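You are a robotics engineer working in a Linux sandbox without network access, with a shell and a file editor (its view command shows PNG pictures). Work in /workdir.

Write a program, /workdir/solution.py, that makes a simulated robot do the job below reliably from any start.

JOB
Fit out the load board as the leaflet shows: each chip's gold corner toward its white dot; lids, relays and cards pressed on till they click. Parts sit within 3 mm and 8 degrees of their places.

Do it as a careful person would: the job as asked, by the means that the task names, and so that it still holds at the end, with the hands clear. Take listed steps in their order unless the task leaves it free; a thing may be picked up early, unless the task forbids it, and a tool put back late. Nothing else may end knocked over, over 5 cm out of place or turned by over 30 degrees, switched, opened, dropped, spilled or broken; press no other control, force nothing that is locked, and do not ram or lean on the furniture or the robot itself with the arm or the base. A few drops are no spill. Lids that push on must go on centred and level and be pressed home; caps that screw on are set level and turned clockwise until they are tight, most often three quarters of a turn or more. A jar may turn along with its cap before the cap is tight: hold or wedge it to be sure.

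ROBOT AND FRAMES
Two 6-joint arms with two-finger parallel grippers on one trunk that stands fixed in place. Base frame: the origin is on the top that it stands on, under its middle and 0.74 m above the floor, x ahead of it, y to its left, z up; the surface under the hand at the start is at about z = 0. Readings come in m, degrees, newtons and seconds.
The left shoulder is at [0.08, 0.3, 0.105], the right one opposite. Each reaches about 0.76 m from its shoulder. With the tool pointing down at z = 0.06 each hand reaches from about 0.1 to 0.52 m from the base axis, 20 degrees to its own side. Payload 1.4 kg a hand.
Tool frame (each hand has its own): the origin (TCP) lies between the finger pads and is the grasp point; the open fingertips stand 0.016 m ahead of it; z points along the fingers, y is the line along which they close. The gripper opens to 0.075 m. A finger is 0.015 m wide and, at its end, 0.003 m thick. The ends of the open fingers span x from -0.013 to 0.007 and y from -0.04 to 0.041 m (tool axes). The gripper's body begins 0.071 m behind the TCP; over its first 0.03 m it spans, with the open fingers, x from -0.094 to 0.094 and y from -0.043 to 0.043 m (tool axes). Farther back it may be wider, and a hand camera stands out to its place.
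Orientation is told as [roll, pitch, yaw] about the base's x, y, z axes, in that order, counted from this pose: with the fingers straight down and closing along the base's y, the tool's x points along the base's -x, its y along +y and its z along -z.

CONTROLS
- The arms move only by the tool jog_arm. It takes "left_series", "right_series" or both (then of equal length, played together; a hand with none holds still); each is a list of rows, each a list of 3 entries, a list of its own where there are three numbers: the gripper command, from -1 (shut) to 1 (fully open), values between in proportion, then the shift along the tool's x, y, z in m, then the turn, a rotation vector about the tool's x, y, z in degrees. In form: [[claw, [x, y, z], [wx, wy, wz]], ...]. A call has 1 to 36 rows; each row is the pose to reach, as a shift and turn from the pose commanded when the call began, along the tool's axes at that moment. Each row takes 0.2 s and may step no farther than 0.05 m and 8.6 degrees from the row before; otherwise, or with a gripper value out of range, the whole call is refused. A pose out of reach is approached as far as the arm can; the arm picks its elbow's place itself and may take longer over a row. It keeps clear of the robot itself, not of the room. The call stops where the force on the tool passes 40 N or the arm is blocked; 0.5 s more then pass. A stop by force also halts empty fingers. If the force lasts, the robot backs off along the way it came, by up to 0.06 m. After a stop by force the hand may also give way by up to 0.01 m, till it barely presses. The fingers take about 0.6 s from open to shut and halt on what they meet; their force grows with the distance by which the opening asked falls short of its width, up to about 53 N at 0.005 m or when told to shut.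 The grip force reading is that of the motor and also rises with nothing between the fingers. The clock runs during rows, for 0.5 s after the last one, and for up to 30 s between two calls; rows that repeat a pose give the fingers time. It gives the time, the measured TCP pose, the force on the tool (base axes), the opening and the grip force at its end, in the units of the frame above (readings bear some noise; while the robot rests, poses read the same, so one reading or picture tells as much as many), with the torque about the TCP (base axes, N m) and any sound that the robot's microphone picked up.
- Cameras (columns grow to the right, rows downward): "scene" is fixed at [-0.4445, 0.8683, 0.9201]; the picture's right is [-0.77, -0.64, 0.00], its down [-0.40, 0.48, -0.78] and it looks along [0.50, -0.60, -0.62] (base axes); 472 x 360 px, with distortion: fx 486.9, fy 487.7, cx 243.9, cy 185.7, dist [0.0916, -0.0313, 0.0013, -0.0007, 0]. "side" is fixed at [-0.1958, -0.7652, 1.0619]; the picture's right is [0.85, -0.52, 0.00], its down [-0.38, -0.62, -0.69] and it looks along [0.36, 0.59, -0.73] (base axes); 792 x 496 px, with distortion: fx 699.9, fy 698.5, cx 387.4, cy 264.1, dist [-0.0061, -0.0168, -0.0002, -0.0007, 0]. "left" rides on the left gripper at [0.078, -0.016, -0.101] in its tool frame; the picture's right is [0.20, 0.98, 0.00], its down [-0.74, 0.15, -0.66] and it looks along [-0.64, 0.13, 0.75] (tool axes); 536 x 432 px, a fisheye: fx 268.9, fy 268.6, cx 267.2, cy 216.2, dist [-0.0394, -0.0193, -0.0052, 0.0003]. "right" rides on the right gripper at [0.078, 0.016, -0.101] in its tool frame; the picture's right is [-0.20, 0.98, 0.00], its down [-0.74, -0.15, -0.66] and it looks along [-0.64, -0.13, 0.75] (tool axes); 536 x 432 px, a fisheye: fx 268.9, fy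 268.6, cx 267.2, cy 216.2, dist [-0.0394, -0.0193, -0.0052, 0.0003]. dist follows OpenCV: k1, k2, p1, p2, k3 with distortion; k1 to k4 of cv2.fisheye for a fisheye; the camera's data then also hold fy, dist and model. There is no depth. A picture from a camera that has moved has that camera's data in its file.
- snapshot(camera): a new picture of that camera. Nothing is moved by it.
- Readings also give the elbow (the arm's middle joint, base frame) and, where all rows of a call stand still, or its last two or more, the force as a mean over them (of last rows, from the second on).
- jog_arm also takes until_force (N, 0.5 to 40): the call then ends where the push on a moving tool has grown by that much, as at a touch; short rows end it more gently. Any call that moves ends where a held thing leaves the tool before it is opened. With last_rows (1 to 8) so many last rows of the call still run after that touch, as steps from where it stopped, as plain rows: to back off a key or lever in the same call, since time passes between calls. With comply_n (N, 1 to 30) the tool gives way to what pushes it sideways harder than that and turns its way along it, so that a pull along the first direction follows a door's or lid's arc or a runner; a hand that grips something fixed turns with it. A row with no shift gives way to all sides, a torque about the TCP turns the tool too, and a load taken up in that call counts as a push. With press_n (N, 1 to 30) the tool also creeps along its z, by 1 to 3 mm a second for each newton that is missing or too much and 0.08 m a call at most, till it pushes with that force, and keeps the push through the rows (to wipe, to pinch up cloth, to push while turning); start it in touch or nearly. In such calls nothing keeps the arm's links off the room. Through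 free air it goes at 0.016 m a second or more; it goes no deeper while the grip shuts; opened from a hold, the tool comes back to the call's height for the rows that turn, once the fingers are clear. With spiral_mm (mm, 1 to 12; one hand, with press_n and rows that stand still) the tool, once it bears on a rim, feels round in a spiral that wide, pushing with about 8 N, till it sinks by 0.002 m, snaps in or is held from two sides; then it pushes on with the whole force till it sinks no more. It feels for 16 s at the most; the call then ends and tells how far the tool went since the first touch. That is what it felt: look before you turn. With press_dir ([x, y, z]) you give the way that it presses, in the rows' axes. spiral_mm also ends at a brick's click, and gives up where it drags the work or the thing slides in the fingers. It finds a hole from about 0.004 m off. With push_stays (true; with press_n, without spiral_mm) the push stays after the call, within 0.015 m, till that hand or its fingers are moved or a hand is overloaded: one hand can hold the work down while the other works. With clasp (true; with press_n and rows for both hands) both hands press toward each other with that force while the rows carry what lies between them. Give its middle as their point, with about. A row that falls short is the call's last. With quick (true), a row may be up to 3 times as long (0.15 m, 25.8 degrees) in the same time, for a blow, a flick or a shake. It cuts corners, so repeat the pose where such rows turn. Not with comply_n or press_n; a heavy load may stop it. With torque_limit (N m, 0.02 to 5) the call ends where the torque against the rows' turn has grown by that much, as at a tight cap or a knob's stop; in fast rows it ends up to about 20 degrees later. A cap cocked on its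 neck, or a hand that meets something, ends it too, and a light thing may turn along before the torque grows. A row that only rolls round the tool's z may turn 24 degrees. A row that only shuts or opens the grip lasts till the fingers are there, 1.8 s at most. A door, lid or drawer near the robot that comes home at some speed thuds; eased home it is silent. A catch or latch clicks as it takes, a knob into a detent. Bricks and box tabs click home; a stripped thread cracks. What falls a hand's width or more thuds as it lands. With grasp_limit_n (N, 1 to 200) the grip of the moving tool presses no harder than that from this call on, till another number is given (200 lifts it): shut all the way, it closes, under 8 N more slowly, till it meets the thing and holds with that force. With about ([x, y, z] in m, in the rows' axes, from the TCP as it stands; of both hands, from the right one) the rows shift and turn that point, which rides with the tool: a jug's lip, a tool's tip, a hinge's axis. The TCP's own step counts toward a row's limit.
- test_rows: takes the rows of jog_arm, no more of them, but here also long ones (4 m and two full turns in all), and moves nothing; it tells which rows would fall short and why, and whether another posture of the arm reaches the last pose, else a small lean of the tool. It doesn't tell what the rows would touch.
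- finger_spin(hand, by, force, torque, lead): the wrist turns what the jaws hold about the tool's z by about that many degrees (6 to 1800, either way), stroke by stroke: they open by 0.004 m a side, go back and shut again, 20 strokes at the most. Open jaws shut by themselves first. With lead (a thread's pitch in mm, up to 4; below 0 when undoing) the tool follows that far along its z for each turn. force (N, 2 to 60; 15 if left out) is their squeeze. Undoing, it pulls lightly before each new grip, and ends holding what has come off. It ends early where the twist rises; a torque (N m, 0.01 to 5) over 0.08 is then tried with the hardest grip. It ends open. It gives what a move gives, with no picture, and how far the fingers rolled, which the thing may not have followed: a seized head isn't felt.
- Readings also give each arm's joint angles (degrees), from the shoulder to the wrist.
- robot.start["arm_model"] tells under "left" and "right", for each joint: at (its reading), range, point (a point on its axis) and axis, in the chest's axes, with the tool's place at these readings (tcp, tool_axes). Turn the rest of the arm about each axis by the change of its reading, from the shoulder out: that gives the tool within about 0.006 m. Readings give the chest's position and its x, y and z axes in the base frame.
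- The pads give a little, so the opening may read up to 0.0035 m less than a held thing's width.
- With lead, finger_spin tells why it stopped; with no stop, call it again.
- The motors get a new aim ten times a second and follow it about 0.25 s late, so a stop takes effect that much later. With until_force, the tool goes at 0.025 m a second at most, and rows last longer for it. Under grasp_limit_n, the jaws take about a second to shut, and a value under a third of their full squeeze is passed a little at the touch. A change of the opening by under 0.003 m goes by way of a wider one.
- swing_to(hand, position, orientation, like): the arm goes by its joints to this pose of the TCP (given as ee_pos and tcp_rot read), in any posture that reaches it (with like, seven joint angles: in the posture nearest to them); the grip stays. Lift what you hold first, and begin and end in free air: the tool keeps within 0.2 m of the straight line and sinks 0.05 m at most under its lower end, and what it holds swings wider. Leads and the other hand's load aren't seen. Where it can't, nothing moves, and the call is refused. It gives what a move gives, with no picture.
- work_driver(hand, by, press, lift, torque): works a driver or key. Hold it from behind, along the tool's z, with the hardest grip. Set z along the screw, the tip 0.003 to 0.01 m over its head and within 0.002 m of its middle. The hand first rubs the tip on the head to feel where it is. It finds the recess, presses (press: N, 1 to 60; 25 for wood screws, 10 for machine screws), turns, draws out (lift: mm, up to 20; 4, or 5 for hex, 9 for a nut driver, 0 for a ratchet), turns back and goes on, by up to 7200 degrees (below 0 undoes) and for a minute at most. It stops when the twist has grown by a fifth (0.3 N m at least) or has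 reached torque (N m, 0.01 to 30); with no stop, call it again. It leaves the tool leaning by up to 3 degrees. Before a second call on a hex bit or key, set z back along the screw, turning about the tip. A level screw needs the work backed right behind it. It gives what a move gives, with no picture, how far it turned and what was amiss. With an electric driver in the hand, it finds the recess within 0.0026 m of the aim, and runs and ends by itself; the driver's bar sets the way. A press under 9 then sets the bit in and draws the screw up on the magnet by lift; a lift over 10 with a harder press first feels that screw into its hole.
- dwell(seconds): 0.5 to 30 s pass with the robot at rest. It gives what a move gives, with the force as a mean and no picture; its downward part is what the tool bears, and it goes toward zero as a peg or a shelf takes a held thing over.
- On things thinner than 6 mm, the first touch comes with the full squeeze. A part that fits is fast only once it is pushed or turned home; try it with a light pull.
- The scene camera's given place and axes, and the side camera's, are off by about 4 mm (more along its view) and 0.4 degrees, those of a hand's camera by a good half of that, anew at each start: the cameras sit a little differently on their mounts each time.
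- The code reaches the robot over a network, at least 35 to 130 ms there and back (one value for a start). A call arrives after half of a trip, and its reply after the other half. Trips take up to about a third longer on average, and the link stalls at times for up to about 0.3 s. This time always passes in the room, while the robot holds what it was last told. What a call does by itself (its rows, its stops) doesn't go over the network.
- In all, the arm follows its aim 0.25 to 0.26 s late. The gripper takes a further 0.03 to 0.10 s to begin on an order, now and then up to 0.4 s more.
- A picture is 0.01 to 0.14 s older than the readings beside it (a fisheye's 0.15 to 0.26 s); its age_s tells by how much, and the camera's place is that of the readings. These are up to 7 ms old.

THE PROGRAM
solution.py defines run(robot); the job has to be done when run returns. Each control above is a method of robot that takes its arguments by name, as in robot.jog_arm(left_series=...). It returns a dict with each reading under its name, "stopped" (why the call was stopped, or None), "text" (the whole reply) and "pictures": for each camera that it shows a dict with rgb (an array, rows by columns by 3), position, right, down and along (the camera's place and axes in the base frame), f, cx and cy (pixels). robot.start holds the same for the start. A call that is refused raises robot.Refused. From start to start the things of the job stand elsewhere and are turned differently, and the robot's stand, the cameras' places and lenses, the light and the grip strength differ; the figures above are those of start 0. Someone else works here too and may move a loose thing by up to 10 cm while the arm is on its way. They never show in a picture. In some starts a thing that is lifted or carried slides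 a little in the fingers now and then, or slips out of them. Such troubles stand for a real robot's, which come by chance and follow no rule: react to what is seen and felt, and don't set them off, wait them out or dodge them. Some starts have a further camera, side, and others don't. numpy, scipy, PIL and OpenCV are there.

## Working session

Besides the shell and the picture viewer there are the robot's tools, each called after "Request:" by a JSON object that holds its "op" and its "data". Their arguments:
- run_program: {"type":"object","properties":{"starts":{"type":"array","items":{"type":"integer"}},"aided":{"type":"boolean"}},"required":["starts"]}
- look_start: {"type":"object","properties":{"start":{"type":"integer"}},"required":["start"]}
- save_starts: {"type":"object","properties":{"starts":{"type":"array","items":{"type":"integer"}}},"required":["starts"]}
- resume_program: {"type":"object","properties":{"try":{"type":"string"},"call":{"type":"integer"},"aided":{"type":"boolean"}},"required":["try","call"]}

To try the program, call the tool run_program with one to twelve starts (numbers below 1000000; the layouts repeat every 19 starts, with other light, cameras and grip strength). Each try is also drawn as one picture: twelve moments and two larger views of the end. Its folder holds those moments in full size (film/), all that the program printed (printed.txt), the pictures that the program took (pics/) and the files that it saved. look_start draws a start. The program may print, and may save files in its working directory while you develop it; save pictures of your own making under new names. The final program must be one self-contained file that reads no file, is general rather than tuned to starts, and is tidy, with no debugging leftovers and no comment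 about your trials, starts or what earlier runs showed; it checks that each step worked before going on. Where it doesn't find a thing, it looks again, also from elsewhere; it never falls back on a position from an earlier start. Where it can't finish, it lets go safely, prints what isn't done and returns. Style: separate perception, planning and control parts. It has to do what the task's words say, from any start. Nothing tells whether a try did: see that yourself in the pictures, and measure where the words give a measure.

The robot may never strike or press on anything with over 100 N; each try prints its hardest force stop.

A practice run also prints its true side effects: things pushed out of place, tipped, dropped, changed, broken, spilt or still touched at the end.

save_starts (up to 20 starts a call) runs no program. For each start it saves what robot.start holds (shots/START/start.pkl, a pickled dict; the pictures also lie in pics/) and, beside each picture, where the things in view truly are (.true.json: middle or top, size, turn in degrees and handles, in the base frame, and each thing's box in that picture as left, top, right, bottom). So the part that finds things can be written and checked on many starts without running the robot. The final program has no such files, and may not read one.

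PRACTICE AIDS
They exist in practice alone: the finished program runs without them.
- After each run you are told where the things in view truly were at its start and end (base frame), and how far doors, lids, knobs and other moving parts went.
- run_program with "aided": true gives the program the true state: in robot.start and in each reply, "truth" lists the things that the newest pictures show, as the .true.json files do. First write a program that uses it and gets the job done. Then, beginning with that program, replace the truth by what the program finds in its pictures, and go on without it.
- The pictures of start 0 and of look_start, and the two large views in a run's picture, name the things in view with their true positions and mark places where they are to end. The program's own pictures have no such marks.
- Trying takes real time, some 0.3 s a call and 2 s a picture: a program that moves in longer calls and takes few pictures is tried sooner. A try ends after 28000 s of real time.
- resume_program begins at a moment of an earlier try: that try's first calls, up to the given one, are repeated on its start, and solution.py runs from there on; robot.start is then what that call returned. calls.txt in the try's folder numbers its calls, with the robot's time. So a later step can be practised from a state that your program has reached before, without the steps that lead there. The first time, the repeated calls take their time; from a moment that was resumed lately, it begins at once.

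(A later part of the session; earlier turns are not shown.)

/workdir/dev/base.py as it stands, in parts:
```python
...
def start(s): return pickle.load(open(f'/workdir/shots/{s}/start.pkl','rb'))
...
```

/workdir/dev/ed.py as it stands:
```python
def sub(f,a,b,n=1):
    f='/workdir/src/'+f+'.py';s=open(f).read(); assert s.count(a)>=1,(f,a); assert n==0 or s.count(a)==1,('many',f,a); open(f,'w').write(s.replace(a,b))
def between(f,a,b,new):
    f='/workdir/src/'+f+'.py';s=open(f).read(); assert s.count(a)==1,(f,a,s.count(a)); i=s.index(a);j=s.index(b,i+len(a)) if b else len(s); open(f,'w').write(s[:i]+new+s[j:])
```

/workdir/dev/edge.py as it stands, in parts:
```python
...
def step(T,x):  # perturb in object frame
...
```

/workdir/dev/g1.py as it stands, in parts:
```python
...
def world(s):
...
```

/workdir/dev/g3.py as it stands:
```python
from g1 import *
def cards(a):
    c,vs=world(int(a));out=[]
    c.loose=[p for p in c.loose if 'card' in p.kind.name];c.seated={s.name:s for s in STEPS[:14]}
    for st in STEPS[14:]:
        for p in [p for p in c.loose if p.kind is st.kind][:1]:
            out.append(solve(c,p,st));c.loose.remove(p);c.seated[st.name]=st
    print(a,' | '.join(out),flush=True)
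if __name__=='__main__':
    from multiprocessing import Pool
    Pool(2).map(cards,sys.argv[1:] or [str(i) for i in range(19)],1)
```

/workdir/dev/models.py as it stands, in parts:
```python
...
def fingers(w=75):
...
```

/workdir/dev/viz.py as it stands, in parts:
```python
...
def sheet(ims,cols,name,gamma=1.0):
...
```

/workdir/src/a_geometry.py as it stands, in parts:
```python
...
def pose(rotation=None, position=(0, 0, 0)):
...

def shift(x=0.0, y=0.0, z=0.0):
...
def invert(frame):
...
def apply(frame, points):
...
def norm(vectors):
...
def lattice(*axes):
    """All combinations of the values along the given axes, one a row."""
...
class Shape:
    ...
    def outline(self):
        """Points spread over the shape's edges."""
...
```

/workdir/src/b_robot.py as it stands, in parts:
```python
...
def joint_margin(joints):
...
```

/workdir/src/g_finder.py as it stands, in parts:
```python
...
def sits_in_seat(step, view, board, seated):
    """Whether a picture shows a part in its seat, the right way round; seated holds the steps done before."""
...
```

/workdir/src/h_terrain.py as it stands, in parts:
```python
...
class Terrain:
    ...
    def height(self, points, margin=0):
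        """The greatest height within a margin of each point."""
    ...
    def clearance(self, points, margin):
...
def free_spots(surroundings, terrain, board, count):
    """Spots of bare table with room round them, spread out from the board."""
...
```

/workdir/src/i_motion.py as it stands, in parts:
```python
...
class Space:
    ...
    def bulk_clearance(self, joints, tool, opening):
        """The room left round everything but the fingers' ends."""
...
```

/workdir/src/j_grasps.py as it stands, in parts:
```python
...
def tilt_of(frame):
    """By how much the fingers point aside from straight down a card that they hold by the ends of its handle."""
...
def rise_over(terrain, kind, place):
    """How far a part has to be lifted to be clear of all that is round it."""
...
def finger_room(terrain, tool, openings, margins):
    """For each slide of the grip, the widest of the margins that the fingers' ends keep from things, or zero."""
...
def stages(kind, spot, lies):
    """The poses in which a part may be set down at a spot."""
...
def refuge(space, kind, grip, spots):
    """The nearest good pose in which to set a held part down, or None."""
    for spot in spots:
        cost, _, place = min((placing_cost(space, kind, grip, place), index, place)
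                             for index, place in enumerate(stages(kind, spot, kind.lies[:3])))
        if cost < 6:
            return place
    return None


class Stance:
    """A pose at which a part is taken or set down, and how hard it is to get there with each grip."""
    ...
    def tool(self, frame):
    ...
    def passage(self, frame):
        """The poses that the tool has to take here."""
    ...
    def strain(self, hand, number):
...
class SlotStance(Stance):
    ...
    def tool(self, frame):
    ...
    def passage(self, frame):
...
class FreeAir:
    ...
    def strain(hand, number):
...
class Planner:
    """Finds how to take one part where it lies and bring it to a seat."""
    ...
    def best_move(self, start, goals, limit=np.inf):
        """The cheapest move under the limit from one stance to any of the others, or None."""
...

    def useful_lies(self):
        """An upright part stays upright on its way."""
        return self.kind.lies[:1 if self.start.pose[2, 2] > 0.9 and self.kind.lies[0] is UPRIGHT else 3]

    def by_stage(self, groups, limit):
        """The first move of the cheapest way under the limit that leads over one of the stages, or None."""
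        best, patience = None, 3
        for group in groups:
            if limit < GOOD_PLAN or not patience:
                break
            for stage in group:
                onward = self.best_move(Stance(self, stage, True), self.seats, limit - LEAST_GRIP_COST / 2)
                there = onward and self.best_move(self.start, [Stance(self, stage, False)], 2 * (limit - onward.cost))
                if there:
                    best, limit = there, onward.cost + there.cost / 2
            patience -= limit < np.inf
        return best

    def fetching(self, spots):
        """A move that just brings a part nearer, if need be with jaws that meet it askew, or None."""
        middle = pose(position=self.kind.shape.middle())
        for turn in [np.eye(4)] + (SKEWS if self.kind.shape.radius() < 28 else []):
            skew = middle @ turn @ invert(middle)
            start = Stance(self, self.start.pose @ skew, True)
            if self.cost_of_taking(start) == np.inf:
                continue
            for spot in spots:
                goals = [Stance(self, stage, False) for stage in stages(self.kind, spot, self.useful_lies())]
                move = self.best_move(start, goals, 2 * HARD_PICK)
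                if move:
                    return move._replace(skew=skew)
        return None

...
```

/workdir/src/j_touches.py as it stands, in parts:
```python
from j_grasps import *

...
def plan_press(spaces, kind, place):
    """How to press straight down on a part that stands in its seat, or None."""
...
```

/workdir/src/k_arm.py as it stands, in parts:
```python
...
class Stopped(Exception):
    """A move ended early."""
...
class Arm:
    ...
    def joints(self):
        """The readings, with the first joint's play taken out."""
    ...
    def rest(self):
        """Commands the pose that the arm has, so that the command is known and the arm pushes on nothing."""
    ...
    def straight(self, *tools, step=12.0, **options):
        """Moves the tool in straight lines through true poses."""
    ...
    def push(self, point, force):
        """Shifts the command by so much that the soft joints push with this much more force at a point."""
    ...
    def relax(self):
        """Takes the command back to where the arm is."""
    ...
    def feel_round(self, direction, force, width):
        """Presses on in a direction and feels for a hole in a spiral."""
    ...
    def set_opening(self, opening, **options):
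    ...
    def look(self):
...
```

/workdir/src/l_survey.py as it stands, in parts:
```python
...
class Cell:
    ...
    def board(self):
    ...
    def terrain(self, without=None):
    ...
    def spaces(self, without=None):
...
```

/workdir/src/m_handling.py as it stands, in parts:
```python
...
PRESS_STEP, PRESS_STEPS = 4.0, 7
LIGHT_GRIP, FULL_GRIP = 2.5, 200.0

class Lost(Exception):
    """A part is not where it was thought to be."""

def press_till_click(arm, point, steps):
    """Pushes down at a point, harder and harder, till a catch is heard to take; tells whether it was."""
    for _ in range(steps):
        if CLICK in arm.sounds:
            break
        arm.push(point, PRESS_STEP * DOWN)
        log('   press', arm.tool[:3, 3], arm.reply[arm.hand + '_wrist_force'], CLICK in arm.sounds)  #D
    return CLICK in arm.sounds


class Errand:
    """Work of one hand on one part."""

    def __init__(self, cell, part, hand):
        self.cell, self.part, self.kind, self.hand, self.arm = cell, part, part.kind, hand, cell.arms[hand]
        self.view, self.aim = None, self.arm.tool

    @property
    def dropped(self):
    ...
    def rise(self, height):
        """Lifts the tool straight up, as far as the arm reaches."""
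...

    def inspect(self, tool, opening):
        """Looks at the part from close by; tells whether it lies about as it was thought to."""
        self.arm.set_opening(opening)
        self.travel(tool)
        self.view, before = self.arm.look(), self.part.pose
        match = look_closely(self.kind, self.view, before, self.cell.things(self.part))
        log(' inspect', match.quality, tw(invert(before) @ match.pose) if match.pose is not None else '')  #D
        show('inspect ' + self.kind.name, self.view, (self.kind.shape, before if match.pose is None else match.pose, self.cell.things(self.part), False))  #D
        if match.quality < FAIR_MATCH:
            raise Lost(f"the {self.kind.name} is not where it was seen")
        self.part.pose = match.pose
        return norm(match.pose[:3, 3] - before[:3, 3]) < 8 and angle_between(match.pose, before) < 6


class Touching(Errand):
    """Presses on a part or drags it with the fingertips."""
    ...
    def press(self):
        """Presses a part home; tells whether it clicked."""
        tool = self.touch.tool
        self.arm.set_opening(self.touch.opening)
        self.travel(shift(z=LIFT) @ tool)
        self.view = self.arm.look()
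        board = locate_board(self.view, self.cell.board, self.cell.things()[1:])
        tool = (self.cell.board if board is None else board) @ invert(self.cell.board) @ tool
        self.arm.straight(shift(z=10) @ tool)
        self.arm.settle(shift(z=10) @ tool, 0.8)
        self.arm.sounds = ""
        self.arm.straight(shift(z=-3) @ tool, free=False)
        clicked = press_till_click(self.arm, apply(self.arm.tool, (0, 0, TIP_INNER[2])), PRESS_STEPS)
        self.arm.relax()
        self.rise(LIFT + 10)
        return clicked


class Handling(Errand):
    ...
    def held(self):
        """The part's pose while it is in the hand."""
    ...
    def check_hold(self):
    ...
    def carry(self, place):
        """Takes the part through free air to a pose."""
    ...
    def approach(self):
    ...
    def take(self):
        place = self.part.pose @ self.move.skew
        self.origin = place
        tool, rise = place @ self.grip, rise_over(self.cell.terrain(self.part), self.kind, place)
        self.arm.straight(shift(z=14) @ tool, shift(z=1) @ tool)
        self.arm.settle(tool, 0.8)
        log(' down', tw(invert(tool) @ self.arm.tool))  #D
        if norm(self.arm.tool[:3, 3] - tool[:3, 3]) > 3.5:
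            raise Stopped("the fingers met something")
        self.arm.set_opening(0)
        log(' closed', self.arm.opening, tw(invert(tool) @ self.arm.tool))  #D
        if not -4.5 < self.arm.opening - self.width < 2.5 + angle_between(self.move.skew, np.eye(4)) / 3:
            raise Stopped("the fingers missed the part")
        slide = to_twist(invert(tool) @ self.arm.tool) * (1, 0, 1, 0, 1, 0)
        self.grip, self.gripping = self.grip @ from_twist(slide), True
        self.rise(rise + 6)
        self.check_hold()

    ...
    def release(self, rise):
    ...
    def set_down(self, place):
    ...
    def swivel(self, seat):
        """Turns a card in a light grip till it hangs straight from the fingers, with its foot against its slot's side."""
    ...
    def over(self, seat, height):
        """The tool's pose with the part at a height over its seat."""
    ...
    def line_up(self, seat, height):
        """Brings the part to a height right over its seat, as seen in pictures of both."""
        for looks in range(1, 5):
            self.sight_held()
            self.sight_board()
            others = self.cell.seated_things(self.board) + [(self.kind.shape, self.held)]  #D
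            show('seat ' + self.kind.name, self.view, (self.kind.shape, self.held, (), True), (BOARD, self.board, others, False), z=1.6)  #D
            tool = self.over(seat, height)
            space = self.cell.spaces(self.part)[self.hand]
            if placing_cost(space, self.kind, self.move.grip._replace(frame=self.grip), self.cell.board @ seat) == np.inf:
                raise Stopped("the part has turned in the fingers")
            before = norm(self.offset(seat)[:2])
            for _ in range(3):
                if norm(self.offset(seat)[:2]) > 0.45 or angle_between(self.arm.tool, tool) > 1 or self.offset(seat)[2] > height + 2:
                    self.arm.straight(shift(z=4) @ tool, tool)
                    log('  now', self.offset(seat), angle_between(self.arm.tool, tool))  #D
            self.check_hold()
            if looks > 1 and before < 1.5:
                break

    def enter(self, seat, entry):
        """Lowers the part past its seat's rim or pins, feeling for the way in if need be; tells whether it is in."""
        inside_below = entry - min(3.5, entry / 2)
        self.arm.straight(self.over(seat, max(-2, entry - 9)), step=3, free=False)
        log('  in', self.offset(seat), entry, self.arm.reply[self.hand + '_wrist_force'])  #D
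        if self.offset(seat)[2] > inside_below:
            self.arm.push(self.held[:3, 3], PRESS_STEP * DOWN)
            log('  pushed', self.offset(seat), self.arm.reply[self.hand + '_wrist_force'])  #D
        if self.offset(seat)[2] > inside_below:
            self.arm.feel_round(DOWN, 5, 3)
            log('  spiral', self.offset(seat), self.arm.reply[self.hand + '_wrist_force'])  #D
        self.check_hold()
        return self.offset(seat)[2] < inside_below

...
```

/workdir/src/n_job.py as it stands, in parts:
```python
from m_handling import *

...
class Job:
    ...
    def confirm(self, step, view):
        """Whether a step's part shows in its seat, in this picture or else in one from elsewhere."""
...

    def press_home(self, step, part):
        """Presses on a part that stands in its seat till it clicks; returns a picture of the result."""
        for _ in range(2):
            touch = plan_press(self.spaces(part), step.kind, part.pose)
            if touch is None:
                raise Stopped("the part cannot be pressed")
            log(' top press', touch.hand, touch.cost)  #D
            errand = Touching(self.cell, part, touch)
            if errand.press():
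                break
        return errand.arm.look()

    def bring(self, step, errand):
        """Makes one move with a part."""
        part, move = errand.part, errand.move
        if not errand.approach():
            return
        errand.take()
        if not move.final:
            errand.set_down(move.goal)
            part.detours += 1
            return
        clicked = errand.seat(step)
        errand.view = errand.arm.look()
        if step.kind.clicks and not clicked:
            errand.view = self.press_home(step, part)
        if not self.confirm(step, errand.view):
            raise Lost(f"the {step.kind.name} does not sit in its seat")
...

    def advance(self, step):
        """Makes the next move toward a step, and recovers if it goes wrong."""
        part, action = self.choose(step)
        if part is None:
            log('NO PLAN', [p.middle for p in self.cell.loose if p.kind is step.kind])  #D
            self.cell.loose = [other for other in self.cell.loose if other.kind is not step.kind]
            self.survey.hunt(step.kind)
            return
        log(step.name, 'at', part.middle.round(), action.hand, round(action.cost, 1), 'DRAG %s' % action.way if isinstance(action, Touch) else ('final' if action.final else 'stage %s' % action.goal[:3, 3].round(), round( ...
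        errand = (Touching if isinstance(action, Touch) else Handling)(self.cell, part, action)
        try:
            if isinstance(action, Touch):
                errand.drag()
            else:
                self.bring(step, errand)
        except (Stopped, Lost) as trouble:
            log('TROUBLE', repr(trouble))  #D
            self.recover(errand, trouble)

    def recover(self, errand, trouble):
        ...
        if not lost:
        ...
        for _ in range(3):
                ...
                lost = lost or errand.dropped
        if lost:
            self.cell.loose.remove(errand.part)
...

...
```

Request:
{"op": "resume_program", "data": {"try": "014_start1", "call": 54, "aided": true}}

```text
start 1: the program ran to its end; ended at 315 s after 135 calls; force stops 0; side effects: none; picture: runs/026_start1/film.png
truly, at the start (base frame, m): contact block middle [0.285, 0.311, 0.009], turned 99.0 degrees; chip nest middle [0.142, 0.125, 0.007], turned -151.0 degrees; set-up chip middle [0.297, -0.258, 0.025], turned -90.0 degrees; heat sink middle [0.392, -0.121, 0.014], turned -3.0 degrees; contact block middle [0.187, 0.321, 0.009], turned 45.0 degrees; chip nest middle [0.39, 0.371, 0.007], turned 82.0 degrees; set-up chip middle [0.297, -0.306, 0.025], turned 0.0 degrees; heat sink middle [0.161, -0.345, 0.014], turned 141.0 degrees; socket lid middle [0.412, 0.022, 0.005], turned -71.0 degrees; socket lid middle [0.305, 0.207, 0.005], turned 162.0 degrees; orange relay middle [0.538, -0.315, 0.015], turned 60.0 degrees; white relay middle [0.181, -0.27, 0.015], turned -87.0 degrees; orange relay middle [0.089, -0.112, 0.015], turned -18.0 degrees; orange relay middle [0.262, -0.403, 0.015], turned 134.0 degrees; red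 plug-in card middle [0.352, -0.412, 0.004], turned -17.0 degrees; yellow plug-in card middle [0.149, -0.114, 0.004], turned 75.0 degrees
truly, at the end (base frame, m): contact block middle [0.285, 0.311, 0.009], turned 99.0 degrees; chip nest middle [0.142, 0.125, 0.007], turned -151.0 degrees; set-up chip middle [0.297, -0.258, 0.025], turned -90.0 degrees; heat sink middle [0.392, -0.121, 0.014], turned -3.0 degrees; contact block middle [0.187, 0.321, 0.009], turned 45.0 degrees; chip nest middle [0.39, 0.371, 0.007], turned 82.0 degrees; set-up chip middle [0.297, -0.306, 0.025], turned 0.0 degrees; heat sink middle [0.161, -0.345, 0.014], turned 141.0 degrees; socket lid middle [0.412, 0.022, 0.005], turned -71.0 degrees; socket lid middle [0.305, 0.207, 0.005], turned 162.0 degrees; orange relay middle [0.538, -0.315, 0.015], turned 60.0 degrees; white relay middle [0.181, -0.27, 0.015], turned -87.0 degrees; orange relay middle [0.089, -0.112, 0.015], turned -18.0 degrees; orange relay middle [0.262, -0.403, 0.015], turned 134.0 degrees; red plug-in card middle [0.29, 0.082, 0.04], turned -90.0 degrees; yellow plug-in card middle [0.29, -0.133, 0.039], turned 90.0 degrees
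```

```bash
cd /workdir; d=$(ls -d runs/* | tail -1); echo $d; grep -v "board\|  now" $d/log.txt | cut -c1-170 | head -120; python - <<E
import sys,glob,cv2;sys.path[:0]=['/workdir/dev']
from viz import sheet
fs=sorted(glob.glob('/workdir/$d/s*after_swivel*.jpg'))[:3]+sorted(glob.glob('/workdir/$d/s*in_card*.jpg'))[:3]
sheet([cv2.imread(f) for f in fs],3,'sv')
E
```

```text
runs/026_start1
restored 014_start1_survey@117.5.pkl 0.5 #0
red card in J1 at [ 353. -411.    5.] right 0.7 ('stage [149. -20.   1.]', 0, 0, 56, 72) #0
 inspect 2.64 [ 0.52  1.08  0.12  0.84 -0.03 -0.59] #57
 down [ 0.13  0.53 -0.01 -0.07  0.05  0.02] #59
 closed 54.6 [ 0.18  0.72 -0.02  0.03  0.05  0.02] #60
  held 0.91 298 [ 0.6  -0.07 -0.15  0.1  -0.08 -0.02] #63
 set down [ 0.21  2.49 -0.26  0.39  0.29  0.44] [-0.59  0.21  2.43] #65
red card in J1 at [171. -20.   4.] left 1.7 ('final', 0, 82, 56, 72) #68
 inspect 2.64 [0.66 1.86 0.05 1.21 0.67 0.48] #72
 down [-0.5   0.46  0.11 -0.23 -0.01 -0.3 ] #74
 closed 54.6 [-0.11  0.55  0.21 -0.34 -0.1  -0.19] #75
  held 0.8 300 [ 0.35 -0.04 -0.04  0.06  0.83 -0.04] #78
  loosened [-1.2  -8.94  3.33] 55.4 6.2 #80
  swung [ 0.79 -2.17  2.71] 55.8 4.9 #81
  held 0.76 246 [-0.35 -0.07  1.17 -0.17  5.05 -0.1 ] #85
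  tilt -5.05 [ 0.11 -4.54 43.51] true [([289, 71, 54], -90.0, 5)] #85
  held 0.76 246 [-0.12 -0.1   0.2   0.01  0.51  0.03] #87
  held 0.77 241 [ 0.05  0.01 -0.1   0.12 -0.06  0.19] #91
  held 0.77 241 [ 0.4   0.01 -0.48  0.09 -0.79 -0.09] #93
  in [ 0.05 -0.64  8.36] 10.0 [0.6, 0.3, 4.7] #94
  pushed [-0.33 -0.54  6.57] [1.3, -0.4, 9.3] #95
  spiral [0.24 0.25 3.73] [-0.6, 0.1, -1.1] #97
ENTER True 20.5 #97
  held 0.71 253 [ 1.62  0.17 -2.5   0.47 -4.77  0.26] #98
[([290, 83, 41], -90.0, 1)] #98
  held 0.7 253 [ 0.3   0.09 -0.41  0.23 -0.09  0.02] #101
  held 0.68 253 [-0.05  0.01  0.16 -0.09  0.58  0.15] #105
  in [ 0.93 -1.99  6.01] 10.0 [1.9, -2.8, 2.6] #109
ENTER True 1.2 #109
  held 0.68 253 [-0.02  0.03  0.05  0.06 -0.01 -0.15] #110
[([290, 81, 42], -90.0, 5)] #110
  held 0.66 253 [ 0.04 -0.02 -0.   -0.06  0.23  0.13] #113
  held 0.66 251 [-0.24 -0.03  0.37  0.03  0.22  0.07] #117
  in [ 0.94 -2.14  6.53] 10.0 [1.6, -2.1, 1.2] #121
  pushed [ 0.94 -1.96  5.94] [2.0, -2.5, 5.6] #122
ENTER True 2.5 #122
  home [ 1.09 -1.93  5.95] [0.5, -2.9, 6.4] #123
   press [290.53  79.88  72.08] [-0.3, -0.3, 9.7] False #124
   press [290.33  79.99  71.18] [0.0, 0.6, 12.1] False #125
   press [289.84  79.71  69.17] [-0.3, -1.0, 15.4] True #126
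  released [ 0.73 -1.88  3.96] True #129
 SEAT red card in J1 2.17 [ 0.15 -0.37  1.59  2.12 -1.1   0.65] #130
 TRUTH [-1. -1.  1.] -90.0 4 [0.016, 0.064] #130
CK x call 130 t 242.8 cpu 10 #130
yellow card in J2 at [ 151. -114.    4.] right 1.7 ('final', 0, 82, 56, 72) #130
 inspect 2.67 [ 0.72  1.62  0.08  0.68 -0.54 -0.21] #134
 down [ 0.46  0.18 -0.42  0.1   0.18  0.21] #135
 closed 54.7 [0.79 0.29 0.38 0.1  0.37 0.21] #136
  held 0.78 298 [-0.03 -0.07  0.11 -0.15  0.66 -0.02] #139
  loosened [-1.19  9.2   1.18] 55.4 7.0 #141
  swung [0.07 0.83 2.19] 55.9 4.0 #142
  held 0.8 238 [-0.13 -0.02  1.6   0.27  2.33  0.01] #146
  tilt -2.33 [ 0.09 -3.42 43.99] true [([290, -119, 55], 90.0, 2)] #146
  held 0.84 238 [-0.01  0.06  0.05  0.07  0.01  0.14] #148
  held 0.83 238 [ 0.22  0.05 -0.4   0.   -0.13 -0.02] #151
  in [0.24 0.13 7.42] 10.0 [1.8, 0.9, 6.3] #152
  pushed [ 0.21 -0.18  6.42] [0.3, 0.3, 8.6] #153
ENTER True 2.9 #153
  held 0.72 237 [ 0.46  0.05 -0.72  0.06 -1.37  0.06] #154
[([290, -133, 44], 90.0, 1)] #154
  held 0.84 238 [-0.34 -0.01  0.64 -0.08  1.47 -0.05] #157
  held 0.84 239 [-0.41 -0.04  0.56  0.01  0.62 -0.16] #161
  held 0.83 238 [ 0.27 -0.01 -0.37 -0.   -0.71  0.1 ] #165
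  in [ 0.36 -0.13  8.08] 10.0 [-1.0, 0.9, 6.4] #169
  pushed [0.05 0.05 6.38] [-0.8, 1.6, 9.8] #170
ENTER True 2.9 #170
  held 0.72 237 [ 0.46  0.05 -0.79  0.1  -1.3   0.11] #171
[([290, -133, 45], 90.0, 1)] #171
  held 0.83 238 [-0.34 -0.01  0.65 -0.02  1.32 -0.01] #174
  held 0.83 238 [-0.16 -0.02  0.24  0.03  0.12 -0.  ] #178
  in [ 0.33 -0.17  6.96] 10.0 [2.1, 2.5, 7.0] #180
  pushed [0.01 0.02 6.36] [1.4, 2.1, 8.8] #181
ENTER True 2.7 #181
  home [ 0.29 -0.07  6.46] [1.7, 1.8, 8.8] #182
   press [ 290.8  -131.84   75.11] [0.7, 1.1, 10.9] False #183
   press [ 290.46 -131.87   74.21] [0.1, 0.5, 13.8] False #184
   press [ 290.51 -131.72   70.12] [-0.6, 0.5, 15.5] True #185
  released [ 0.16 -0.65  1.68] True #188
 SEAT yellow card in J2 2.22 [ 0.16  0.35  1.07  0.7  -0.53 -0.1 ] #189
 TRUTH [-2. -0. -0.] 90.0 1 [0.016, 0.063] #189
CK x call 189 t 315.1 cpu 14 #189
```

View /workdir/v/sv.png

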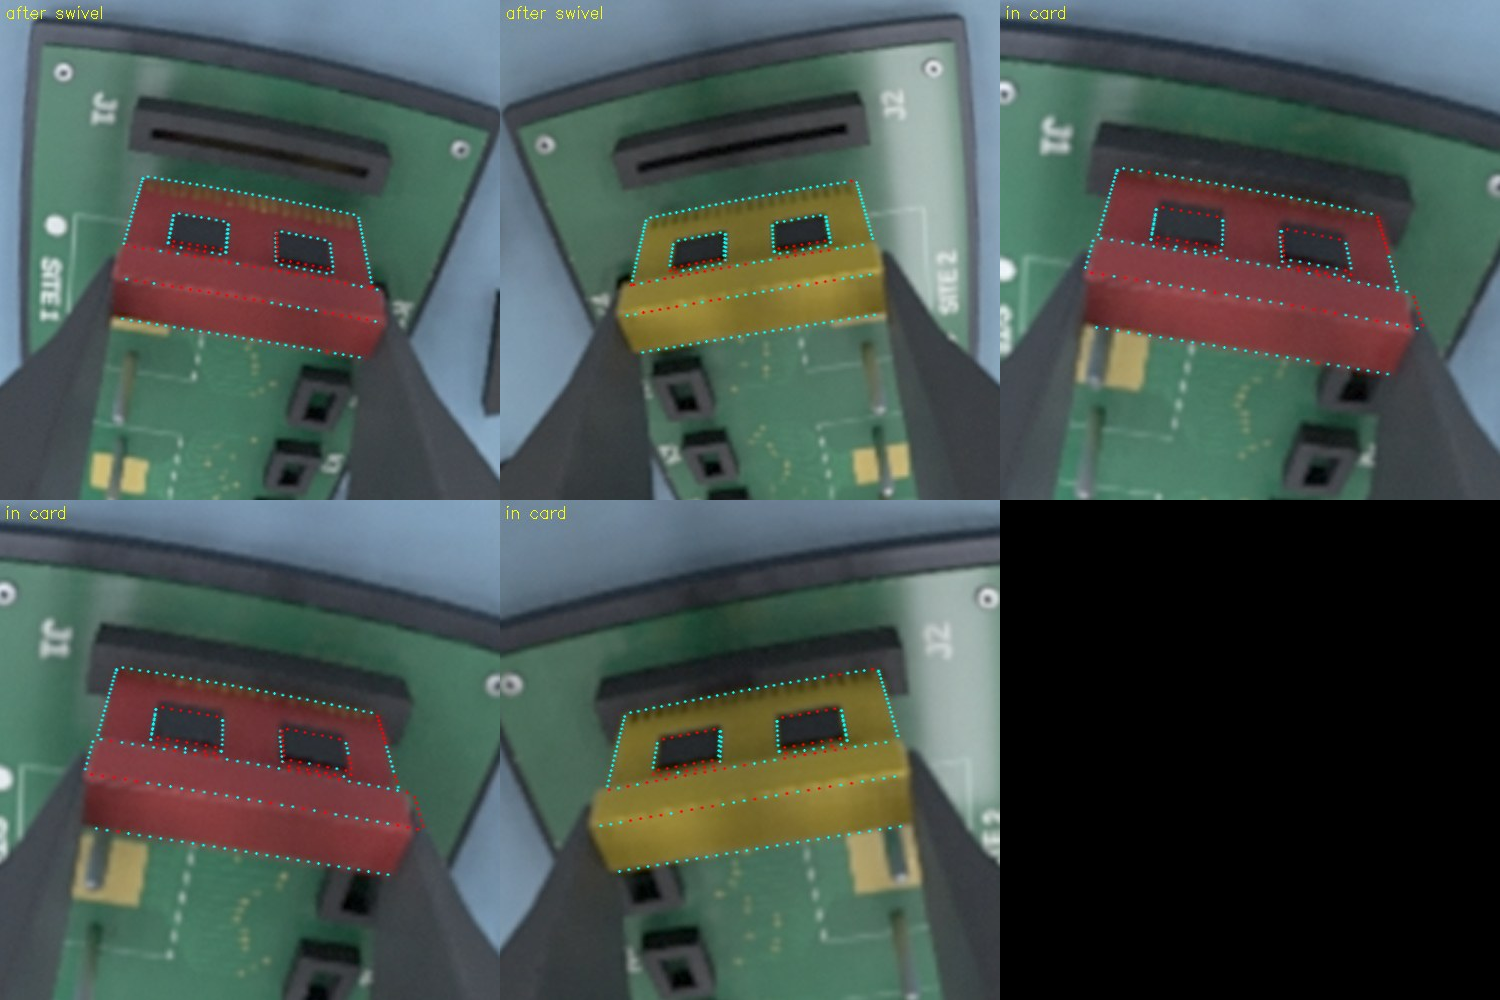

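```bash
cd /workdir/dev; python - <<'E'
from ed import *
between('m_handling','def press_till_click(','class Errand:','''def press_till_click(arm, point, floor):
    """Pushes down at a point, harder and harder, till a catch takes or the tool sinks under a floor; tells whether it took."""
    for _ in range(PRESS_STEPS):
        if CLICK in arm.sounds or arm.tool[2, 3] < floor:
            break
        arm.push(point, PRESS_STEP * DOWN)
        log('   press', arm.tool[:3, 3], arm.reply[arm.hand + '_wrist_force'], CLICK in arm.sounds)  #D
    return CLICK in arm.sounds


''')
sub('m_handling','press_till_click(self.arm, apply(self.arm.tool, (0, 0, TIP_INNER[2])), PRESS_STEPS)','press_till_click(self.arm, apply(self.arm.tool, (0, 0, TIP_INNER[2])), tool[2, 3] - 5)')
between('m_handling','    def enter(self, seat, entry):',None,'''    def lies_under(self, seat, height):
        """Whether the part has clicked, or is in line with its seat and less than a height over it."""
        offset = self.offset(seat)
        return CLICK in self.arm.sounds or (offset[2] < height and norm(offset[:2]) < 3.5)

    def push_till_under(self, seat, height, steps):
        for _ in range(steps):
            if not self.lies_under(seat, height):
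                self.arm.push(self.held[:3, 3], PRESS_STEP * DOWN)
                log('  pushed', self.offset(seat), self.arm.reply[self.hand + '_wrist_force'])  #D

    def push_home(self, seat):
        """Pushes a part that has entered its seat all the way in; tells whether it got there."""
        self.arm.straight(self.over(seat, -3), step=6, free=False)
        log('  home', self.offset(seat), self.arm.reply[self.hand + '_wrist_force'])  #D
        if self.kind.clicks:
            return press_till_click(self.arm, self.held[:3, 3], self.over(seat, -3)[2, 3])
        self.push_till_under(seat, 1.2, 3)
        return self.lies_under(seat, 3)

    def insert(self, seat, entry):
        """Lowers the part into its seat, feeling for the way past the rim or pins if need be; tells whether it is home."""
        self.arm.sounds = ""
        self.arm.straight(self.over(seat, max(-2, entry - 9)), step=3, free=False)
        log('  in', self.offset(seat), entry, self.arm.reply[self.hand + '_wrist_force'])  #D
        self.push_till_under(seat, entry - ENTERED, 1)
        if self.lies_under(seat, entry - ENTERED) and self.push_home(seat):
            return True
        self.check_hold()
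        self.arm.relax()
        self.arm.feel_round(DOWN, 5, 3)
        log('  spiral', self.offset(seat), self.arm.reply[self.hand + '_wrist_force'])  #D
        self.check_hold()
        return self.lies_under(seat, entry - ENTERED / 2) and self.push_home(seat)

    def seat(self, step):
        """Puts the part in its seat and lets go; tells whether it clicked."""
        seat = invert(self.cell.board) @ self.move.goal
        entry = self.kind.entry - step.seat[2, 3]
        for _ in range(2):
            if self.kind in CARDS and abs(tilt_of(self.grip)) > SLIGHT_TILT:
                self.swivel(seat)
        self.aim = self.move.goal @ self.grip
        self.carry(self.board @ shift(z=entry + 12) @ seat)
        for attempt in range(3):
            self.line_up(seat, entry + 2.5)
            if self.insert(seat, entry):
                break
            self.arm.relax()
            if self.kind.clicks and attempt and self.lies_under(seat, entry - ENTERED):
                break
            self.arm.straight(self.over(seat, entry + 8))
        else:
            raise Stopped("the part does not go in")
        self.release(entry + 24)
        log('  released', (invert(self.board) @ self.part.pose - seat)[:3, 3], CLICK in self.arm.sounds)  #D
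        self.part.pose = self.cell.board @ seat
        return CLICK in self.arm.sounds

    def give_up(self):
        """Leaves the part in a safe place and takes the hand away."""
        if self.gripping:
            self.part.pose = self.held
        if not self.holding:
            if self.arm.opening > 3:
                self.arm.set_opening(max(self.move.opening, self.arm.opening))
            super().give_up()
            return
        self.arm.relax()
        self.rise(max(0, rise_over(self.cell.terrain(self.part), self.kind, self.held)))
        place = refuge(self.cell.spaces(self.part)[self.hand], self.kind, self.move.grip._replace(frame=self.grip),
                       self.cell.free_spots(self.part))
        self.set_down(self.origin if place is None else place)

    def let_go(self):
        """Lowers the part straight down onto whatever is there, and opens the fingers."""
        if self.holding:
            gap = self.cell.terrain(self.part).clearance(apply(self.held, self.kind.shape.outline()), 0)
            self.arm.straight(shift(z=-gap - 3) @ self.arm.tool, free=False)
            self.release(LIFT)
''')
sub('m_handling','LIGHT_GRIP, FULL_GRIP','ENTERED = 2.8\nLIGHT_GRIP, FULL_GRIP')
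sub('m_handling','''    def inspect(self, tool, opening):''','''    def let_go(self):
        self.arm.rest()

    def inspect(self, tool, opening):''')
sub('m_handling','''        if norm(self.arm.tool[:3, 3] - tool[:3, 3]) > 3.5:''','''        if self.arm.tool[2, 3] > tool[2, 3] + 3.5 or norm(self.arm.tool[:3, 3] - tool[:3, 3]) > 5:''')
E
cat ../src/h_terrain.py
```

```text
from g_finder import *


# ======================================================================================================================
# Perception: what is in the way
# ======================================================================================================================

HULL_LEVELS = np.array([2.0, 8, 15, 24, 34, 46, 60, 75])
UNKNOWN_HEIGHT = 85.0
LEAFLET_SLOPE = 1.9
BASE_PLATE, POST_FOOT_HEIGHT = (50, 114), 46.0


def silhouette(view, things, grow):
    """A mask of the pixels that the given things cover."""
    mask = np.zeros(view.zones.shape, np.uint8)
    for shape, place in things:
        for corners in shape.corners:
            around = np.vstack([corners, (corners[:, None] + corners[None, ::3]).reshape(-1, 3) / 2])
            pixels = view.project(apply(place, around))
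            if (norm(pixels - view.centre) < IMAGE_CIRCLE).any():
                cv2.fillConvexPoly(mask, cv2.convexHull(pixels.round().astype(np.int32)), 1)
    return cv2.dilate(mask, np.ones((2 * grow + 1,) * 2, np.uint8))


def leaflet_heights(paper):
    """Each leaflet leans back from its foot, the straight front edge of a large patch of paper."""
    heights = np.zeros(paper.shape)
    rows, columns = np.indices(paper.shape)
    count, labels = cv2.connectedComponents(cv2.morphologyEx(paper.astype(np.uint8), cv2.MORPH_OPEN, np.ones((9, 9))))
    for patch in (labels == label for label in range(1, count)):
        across = np.flatnonzero(patch.any(0))
        front = patch.argmax(0)[across]
        if len(across) > 30:
            slope = np.clip(np.median(front[25:] - front[:-25]) / 25, -0.4, 0.4)
            offset = np.median(front - slope * across)
            foot = across[abs(front - offset - slope * across) < 3]
            depth = rows - offset - slope * columns
            along = columns + slope * depth
            within = (along > foot.min(initial=999) - 1.5) & (along < foot.max(initial=0) + 1.5)
            heights = np.maximum(heights, within * LEAFLET_SLOPE * MAP_STEP * (depth + 1))
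    return heights


class Surroundings:
    """Carves out the room over the table: a point seen against the bare table is free."""

    def __init__(self):
        self.free = np.zeros((len(HULL_LEVELS), *MAP_CELLS.shape[:2]), np.float32)
        self.taken, self.seen = np.zeros_like(self.free), np.zeros(MAP_CELLS.shape[:2], bool)

    def add(self, view, known):
        table = likeness(view, "table", cv2.GaussianBlur(view.rgb, (0, 0), 0.8)) > 0.5
        verdict = np.select([view.zones > 0, table, silhouette(view, known, 3) == 0], [0, 1, 2], 3).astype(np.uint8)
        distances = norm(MAP_CELLS - view.eye)
        near = distances < 620
        weights = (400 / distances[near]) ** 2
        for level, height in reversed(list(enumerate(HULL_LEVELS))):
            seen = lookup(verdict, view.project(MAP_CELLS[near] + (0, 0, height)), cv2.INTER_NEAREST)
            self.free[level][near] += weights * (seen == 1)
            self.taken[level][near] += weights * (seen == 2)
        self.seen[near] |= seen > 0

    def bare(self):
        """The cells that are known to be bare table."""
        return self.free[0] > self.taken[0]

    def open_area(self):
        """The cells with a fair share of bare table round them."""
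        return cv2.blur(self.bare().astype(np.float32), (21, 21)) > 0.2

    def heights(self, board):
        blocked = (self.taken > 4.0 * self.free) | ~self.seen
        heights = np.where(blocked.all(0), UNKNOWN_HEIGHT, np.r_[0, HULL_LEVELS[1:]][blocked.argmin(0)])
        heights *= cv2.morphologyEx(blocked[0].astype(np.uint8), cv2.MORPH_OPEN, np.ones((2, 2), np.uint8))
        rows, columns = np.nonzero(cv2.erode(self.bare().astype(np.uint8), np.ones((5, 5), np.uint8)))
        on_table = np.zeros(heights.shape, bool)
        on_table[max(0, rows.min() - 1):, max(0, columns.min() - 1):columns.max() + 2] = True
        for hand in SIDES:
            heights[(abs(MAP_CELLS - arm_base(hand))[..., :2] < BASE_PLATE).all(-1)] = 0
        by_post = norm(MAP_CELLS) < 75
        heights[by_post] = np.minimum(heights[by_post], POST_FOOT_HEIGHT)
        behind = MAP_CELLS[..., 0] - board[0, 3]
        paper = (self.taken[0] > self.free[0]) & on_table & (behind > 150) & (behind < 370)
        return np.maximum(heights * on_table, leaflet_heights(paper))


def assumed_heights():
    """A cautious guess at the surroundings, before they have been seen."""
    return np.maximum(70.0, LEAFLET_SLOPE * (MAP_CELLS[..., 0] - 430))


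class Terrain:
    """The height of everything on the table, in cells of a millimetre."""

    def __init__(self, heights, things):
        size = np.array(heights.shape[::-1]) * MAP_STEP
        self.origin = MAP_CELLS[0, 0, :2] - (MAP_STEP - 1) / 2
        self.maps = {0: cv2.resize((4 * heights).astype(np.int16), tuple(size), interpolation=cv2.INTER_NEAREST)}
        solids = [apply(place, corners) for shape, place in things for corners in shape.corners]
        drawn = np.zeros_like(self.maps[0])
        for corners in sorted(solids, key=lambda corners: corners[:, 2].max()):
            outline = cv2.convexHull((8 * (corners[:, :2] - self.origin)[:, ::-1]).round().astype(np.int32))
            cv2.fillConvexPoly(drawn, outline, int(4 * corners[:, 2].max()), shift=3)
        np.maximum(self.maps[0], drawn, out=self.maps[0])

    def height(self, points, margin=0):
        """The greatest height within a margin of each point."""
        if margin not in self.maps:
            self.maps[margin] = cv2.dilate(self.maps[0], np.ones((2 * margin + 1,) * 2, np.uint8))
        cells = np.clip((points[..., :2] - self.origin + 0.5).astype(int), 0, np.array(self.maps[0].shape) - 1)
        return self.maps[margin][cells[..., 0], cells[..., 1]] / 4

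    def clearance(self, points, margin):
        return (points[..., 2] - self.height(points, margin)).min(-1)


def free_spots(surroundings, terrain, board, count):
    """Spots of bare table with room round them, spread out from the board."""
    bare = cv2.erode(surroundings.bare().astype(np.uint8), np.ones((19, 19), np.uint8))
    spots = MAP_CELLS[::3, ::3][bare[::3, ::3] > 0]
    spots = spots[(terrain.height(spots, 42) < 3) & (terrain.height(spots, 80) < 50) & (spots[:, 0] > 90)]
    chosen = []
    for spot in spots[np.argsort(norm(spots - board[:3, 3]))]:
        if len(chosen) < count and all(norm(spot - other) > 70 for other in chosen):
            chosen.append(spot)
    return chosen
```

```bash
cd /workdir/dev; python - <<'E'
from ed import *
between('n_job','    def press_home(self, step, part):','    def advance(self, step):','''    def press_home(self, step, part):
        """Presses on a part that stands in its seat; tells whether it clicked."""
        for _ in range(2):
            touch = plan_press(self.spaces(part), step.kind, part.pose)
            log(' top press', touch and (touch.hand, touch.cost))  #D
            if touch and Touching(self.cell, part, touch).press():
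                return True
        return False

    def bring(self, step, errand):
        """Makes one move with a part."""
        part, move = errand.part, errand.move
        if not errand.approach():
            return
        errand.take()
        if not move.final:
            errand.set_down(move.goal)
            part.detours += 1
            return
        clicked = errand.seat(step) or (step.kind.clicks and self.press_home(step, part))
        if clicked: sits_in_seat(step, errand.arm.look(), self.cell.board, list(self.cell.seated.values()))  #D
        if not clicked and not self.confirm(step, errand.arm.look()):
            raise Lost(f"the {step.kind.name} does not sit in its seat")
        self.cell.loose.remove(part)
        self.cell.seated[step.name] = step

''')
between('n_job','''        for _ in range(3):
            try:
                errand.give_up()''','        if lost:','''        for way_out in (errand.give_up, errand.give_up, errand.let_go, errand.give_up):
            try:
                way_out()
                break
            except (Stopped, Lost) as again:
                log('TROUBLE again', repr(again))  #D
                lost = lost or errand.dropped
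''')
E
cat > g4.py <<'E'
from g1 import *
c,vs=world(int(sys.argv[1]));c.loose=[p for p in c.loose if 'card' in p.kind.name];c.seated={s.name:s for s in STEPS[:14]}
st=STEPS[int(sys.argv[2])];p=[p for p in c.loose if p.kind is st.kind][0];print(c.board[:3,3],c.hands)
sp={h:x for h,x in c.spaces(p).items() if h in c.hands};P=Planner(sp,p.kind,p.pose,c.board@st.seat)
for h in c.hands:
  for k,S in enumerate(P.seats):
    for n,g in enumerate(P.grips):
        t=tilt_of(g.frame)
        if round(abs(t),1) in (0,45,82.5) and abs(g.frame[0,1])>.9 and S.lean_costs[n]<np.inf:
            print(h,k,round(t),g.frame[0,1].round(),round(S.strain(h,n),1),[(round(joint_margin(sp[h].joints(T))),round(sp[h].bulk_clearance(sp[h].joints(T),T,68))) for T in S.passage(g.frame)],sp[h].joints(S.passage(g.frame)[-1]).round())
E
python g4.py 14 14
```

```text
[282.67 377.58  14.3 ] ['left', 'right']
left 0 82 -1.0 0.0 [(25, 71), (19, 99), (41, 15), (41, 60), (46, 41)] [ 30.  -8. 126.  35.  37.  54.]
left 0 45 -1.0 0.0 [(25, 71), (19, 99), (42, 59), (33, 65), (36, 85)] [ 38.  -1. 113.  51.  19.  52.]
left 0 0 -1.0 0.0 [(25, 71), (19, 99)] [ 45.  10. 100.  68.   2.  48.]
left 0 -45 -1.0 0.7 [(25, 71), (19, 99), (12, 55), (19, 65), (7, 81)] [ 50.  23.  92.  80. -12.  41.]
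left 0 -82 -1.0 inf [(25, 71), (19, 99), (1, 36), (13, 59), (-4, 62)] [ 53.  36.  86.  91. -22.  33.]
left 0 -82 1.0 inf [(-4, 32), (-4, 60), (-25, 43), (-13, 39), (-25, 68)] [  46.   21.   95.   94.  -25. -141.]
left 0 -45 1.0 inf [(-4, 32), (-4, 60), (-14, 40), (-8, 37), (-14, 66)] [  40.    9.  102.   81.  -15. -130.]
left 0 0 1.0 inf [(-4, 32), (-4, 60)] [  32.   -1.  112.   67.    2. -120.]
left 0 45 1.0 inf [(-4, 32), (-4, 60), (3, 9), (0, 26), (3, 35)] [  24.   -7.  126.   49.   22. -113.]
left 0 82 1.0 inf [(-4, 32), (-4, 60), (6, -29), (2, 12), (6, -3)] [  17.   -6.  138.   32.   41. -110.]
left 1 82 -1.0 inf [(-4, 32), (-4, 60), (-25, 43), (-13, 39), (-25, 68)] [  46.   21.   95.   94.  -25. -141.]
left 1 45 -1.0 inf [(-4, 32), (-4, 60), (-14, 40), (-8, 37), (-14, 66)] [  40.    9.  102.   81.  -15. -130.]
left 1 0 -1.0 inf [(-4, 32), (-4, 60)] [  32.   -1.  112.   67.    2. -120.]
left 1 -45 -1.0 inf [(-4, 32), (-4, 60), (3, 9), (0, 26), (3, 35)] [  24.   -7.  126.   49.   22. -113.]
left 1 -82 -1.0 inf [(-4, 32), (-4, 60), (6, -29), (2, 12), (6, -3)] [  17.   -6.  138.   32.   41. -110.]
left 1 -82 1.0 0.0 [(25, 71), (19, 99), (41, 15), (41, 60), (46, 41)] [ 30.  -8. 126.  35.  37.  54.]
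left 1 -45 1.0 0.0 [(25, 71), (19, 99), (42, 59), (33, 65), (36, 85)] [ 38.  -1. 113.  51.  19.  52.]
left 1 0 1.0 0.0 [(25, 71), (19, 99)] [ 45.  10. 100.  68.   2.  48.]
left 1 45 1.0 0.7 [(25, 71), (19, 99), (12, 55), (19, 65), (7, 81)] [ 50.  23.  92.  80. -12.  41.]
left 1 82 1.0 inf [(25, 71), (19, 99), (1, 36), (13, 59), (-4, 62)] [ 53.  36.  86.  91. -22.  33.]
right 0 82 -1.0 inf [(-8, 31), (-8, 32), (-8, -3), (-8, 29), (-8, 23)] [73. 75. 14. 50. 10. 16.]
right 0 45 -1.0 inf [(-8, 31), (-8, 32), (-8, 31), (-8, 25), (-8, 30)] [74. 73. 14. 70.  5. 18.]
right 0 0 -1.0 inf [(-8, 31), (-8, 32)] [75. 74. 14. 91. -1. 18.]
right 0 -45 -1.0 inf [(-8, 31), (-8, 32), (-21, 23), (-12, 28), (-23, 22)] [ 76.  78.  14. 110.  -7.  17.]
right 0 -82 -1.0 inf [(-8, 31), (-8, 32), (-36, 25), (-20, 23), (-37, 27)] [ 76.  82.  14. 124. -11.  14.]
right 0 -82 1.0 inf [(-44, 32), (-44, 46), (-49, 38), (-46, 34), (-49, 37)] [  75.   78.   14.  128.  -11. -165.]
right 0 -45 1.0 inf [(-44, 32), (-44, 46), (-46, 32), (-45, 37), (-46, 31)] [  74.   75.   14.  113.   -7. -162.]
right 0 0 1.0 inf [(-44, 32), (-44, 46)] [  73.   73.   14.   93.   -1. -160.]
right 0 45 1.0 inf [(-44, 32), (-44, 46), (-44, 9), (-44, 26), (-44, 35)] [  72.   74.   14.   70.    6. -160.]
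right 0 82 1.0 inf [(-44, 32), (-44, 46), (-47, -29), (-44, 12), (-47, -3)] [  72.   78.   14.   47.   11. -163.]
right 1 82 -1.0 inf [(-44, 32), (-44, 46), (-49, 38), (-46, 34), (-49, 37)] [  75.   78.   14.  128.  -11. -165.]
right 1 45 -1.0 inf [(-44, 32), (-44, 46), (-46, 32), (-45, 37), (-46, 31)] [  74.   75.   14.  113.   -7. -162.]
right 1 0 -1.0 inf [(-44, 32), (-44, 46)] [  73.   73.   14.   93.   -1. -160.]
right 1 -45 -1.0 inf [(-44, 32), (-44, 46), (-44, 9), (-44, 26), (-44, 35)] [  72.   74.   14.   70.    6. -160.]
right 1 -82 -1.0 inf [(-44, 32), (-44, 46), (-47, -29), (-44, 12), (-47, -3)] [  72.   78.   14.   47.   11. -163.]
right 1 -82 1.0 inf [(-8, 31), (-8, 32), (-8, -3), (-8, 29), (-8, 23)] [73. 75. 14. 50. 10. 16.]
right 1 -45 1.0 inf [(-8, 31), (-8, 32), (-8, 31), (-8, 25), (-8, 30)] [74. 73. 14. 70.  5. 18.]
right 1 0 1.0 inf [(-8, 31), (-8, 32)] [75. 74. 14. 91. -1. 18.]
right 1 45 1.0 inf [(-8, 31), (-8, 32), (-21, 23), (-12, 28), (-23, 22)] [ 76.  78.  14. 110.  -7.  17.]
right 1 82 1.0 inf [(-8, 31), (-8, 32), (-36, 25), (-20, 23), (-37, 27)] [ 76.  82.  14. 124. -11.  14.]
```

```bash
cd /workdir/dev; cat > g4.py <<'E'
from g1 import *
c,vs=world(int(sys.argv[1]));c.loose=[p for p in c.loose if 'card' in p.kind.name];c.seated={s.name:s for s in STEPS[:14]}
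st=STEPS[int(sys.argv[2])];p=[p for p in c.loose if p.kind is st.kind][0];print(c.board[:3,3],c.hands)
sp={h:x for h,x in c.spaces(p).items() if h in c.hands};P=Planner(sp,p.kind,p.pose,c.board@st.seat)
spots=c.free_spots(p);print(np.round(spots)[:,:2].tolist())
for sp_ in spots[:3]:
    t=time.time();print(sp_,[ (lambda m: m and round(m.cost,1))(P.best_move(Stance(P,s,True),P.seats)) for s in stages(p.kind,sp_,P.useful_lies())],time.time()-t)
S=P.seats[0];g=[g for g in P.grips if round(tilt_of(g.frame),1)==82.5 and g.frame[0,1]<-.9][0]
print(finger_room(P.terrain,S.tool(g.frame),(56,62),(1,2,3)).max(), P.terrain.height(apply(S.pose,lattice(np.arange(-40,41,10),(-15,0,15),[0]))).reshape(-1,3).T)
E
python g4.py 14 14
```

```text
[282.67 377.58  14.3 ] ['left', 'right']
[[400.0, 340.0], [400.0, 436.0], [148.0, 376.0], [148.0, 304.0], [400.0, 268.0], [400.0, 508.0], [280.0, 556.0], [208.0, 568.0], [352.0, 604.0], [136.0, 568.0], [424.0, 580.0], [172.0, 136.0], [100.0, 148.0], [412.0, 652.0], [352.0, 700.0], [172.0, 64.0]]
[400. 340.   0.] [np.float64(1.7), np.float64(2.5), np.float64(2.5), np.float64(2.5), np.float64(1.7), None, None, np.float64(4.5), None, None, None, None, None, None, np.float64(6.1), None, None, None, np.float64(5.0), None] 1.0330488681793213
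[400. 436.   0.] [np.float64(1.7), np.float64(2.5), np.float64(1.7), np.float64(2.5), np.float64(1.7), np.float64(4.3), None, None, None, None, None, None, None, None, None, None, None, None, np.float64(4.3), None] 0.8626992702484131
[148. 376.   0.] [None, None, None, None, np.float64(3.4), None, None, None, None, None, None, None, None, None, np.float64(6.1), None, None, None, None, None] 0.31095242500305176
3 [[14.25 14.25 14.25 14.25 14.25 14.25 14.25 14.25 14.25]
 [14.25 25.75 25.75 25.75 25.75 25.75 25.75 25.75 14.25]
 [14.25 14.25 14.25 14.25 14.25 14.25 14.25 14.25 14.25]]
```

```bash
cd /workdir/dev; python - <<'E'
from ed import *
between('j_grasps','    def useful_lies(self):','    def by_stage(','''    def useful_lies(self):
        """A card is only ever laid flat, and any other part stays upright if it is."""
        return self.kind.lies[:1 if self.kind in CARDS or self.start.pose[2, 2] > 0.9 else 3]

''')
sub('j_grasps','''for stage in stages(self.kind, spot, self.useful_lies())]
                move''','''for stage in stages(self.kind, spot, self.useful_lies())]
                move''')
sub('j_grasps','enumerate(stages(kind, spot, kind.lies[:3])))','enumerate(stages(kind, spot, kind.lies[:1 if kind in CARDS else 3])))')
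E
grep -n "in CARDS" ../src/*.py | head -20; time python g3.py 14 5 6 12
```

```text
../src/j_grasps.py:113:                             for index, place in enumerate(stages(kind, spot, kind.lies[:1 if kind in CARDS else 3])))
../src/j_grasps.py:184:        self.seats = [SlotStance(self, seat @ twin) if kind in CARDS else Stance(self, seat @ twin, False)
../src/j_grasps.py:231:        return self.kind.lies[:1 if self.kind in CARDS or self.start.pose[2, 2] > 0.9 else 3]
../src/m_handling.py:299:            if self.kind in CARDS and abs(tilt_of(self.grip)) > SLIGHT_TILT:
5 car DRAGl1.3(0,[-56. -33.]) l3.6(9/90,g16)[42s] | car l2.0(23/22,g16) l1.9(7/75,g16)[3s]
14 car DRAGl3.1(0,[-35.   0.]) DRAGl1.3(0,[ -0. -65.]) l1.7(0/22,g16) l1.7(0/82,g16)[56s] | car l1.8(12/67,g16)
6 car l1.7(0/82,g16) | car DRAGr1.1(0,[18. 30.]) r0.8(7/0,g16) l1.9(7/75,g16)[10s]
12 car l4.4(1/82,g10)[6s] | car l5.1(37/37,g16) l1.9(7/75,g16)
real	1m6.587s
user	2m2.435s
sys	0m1.831s
```

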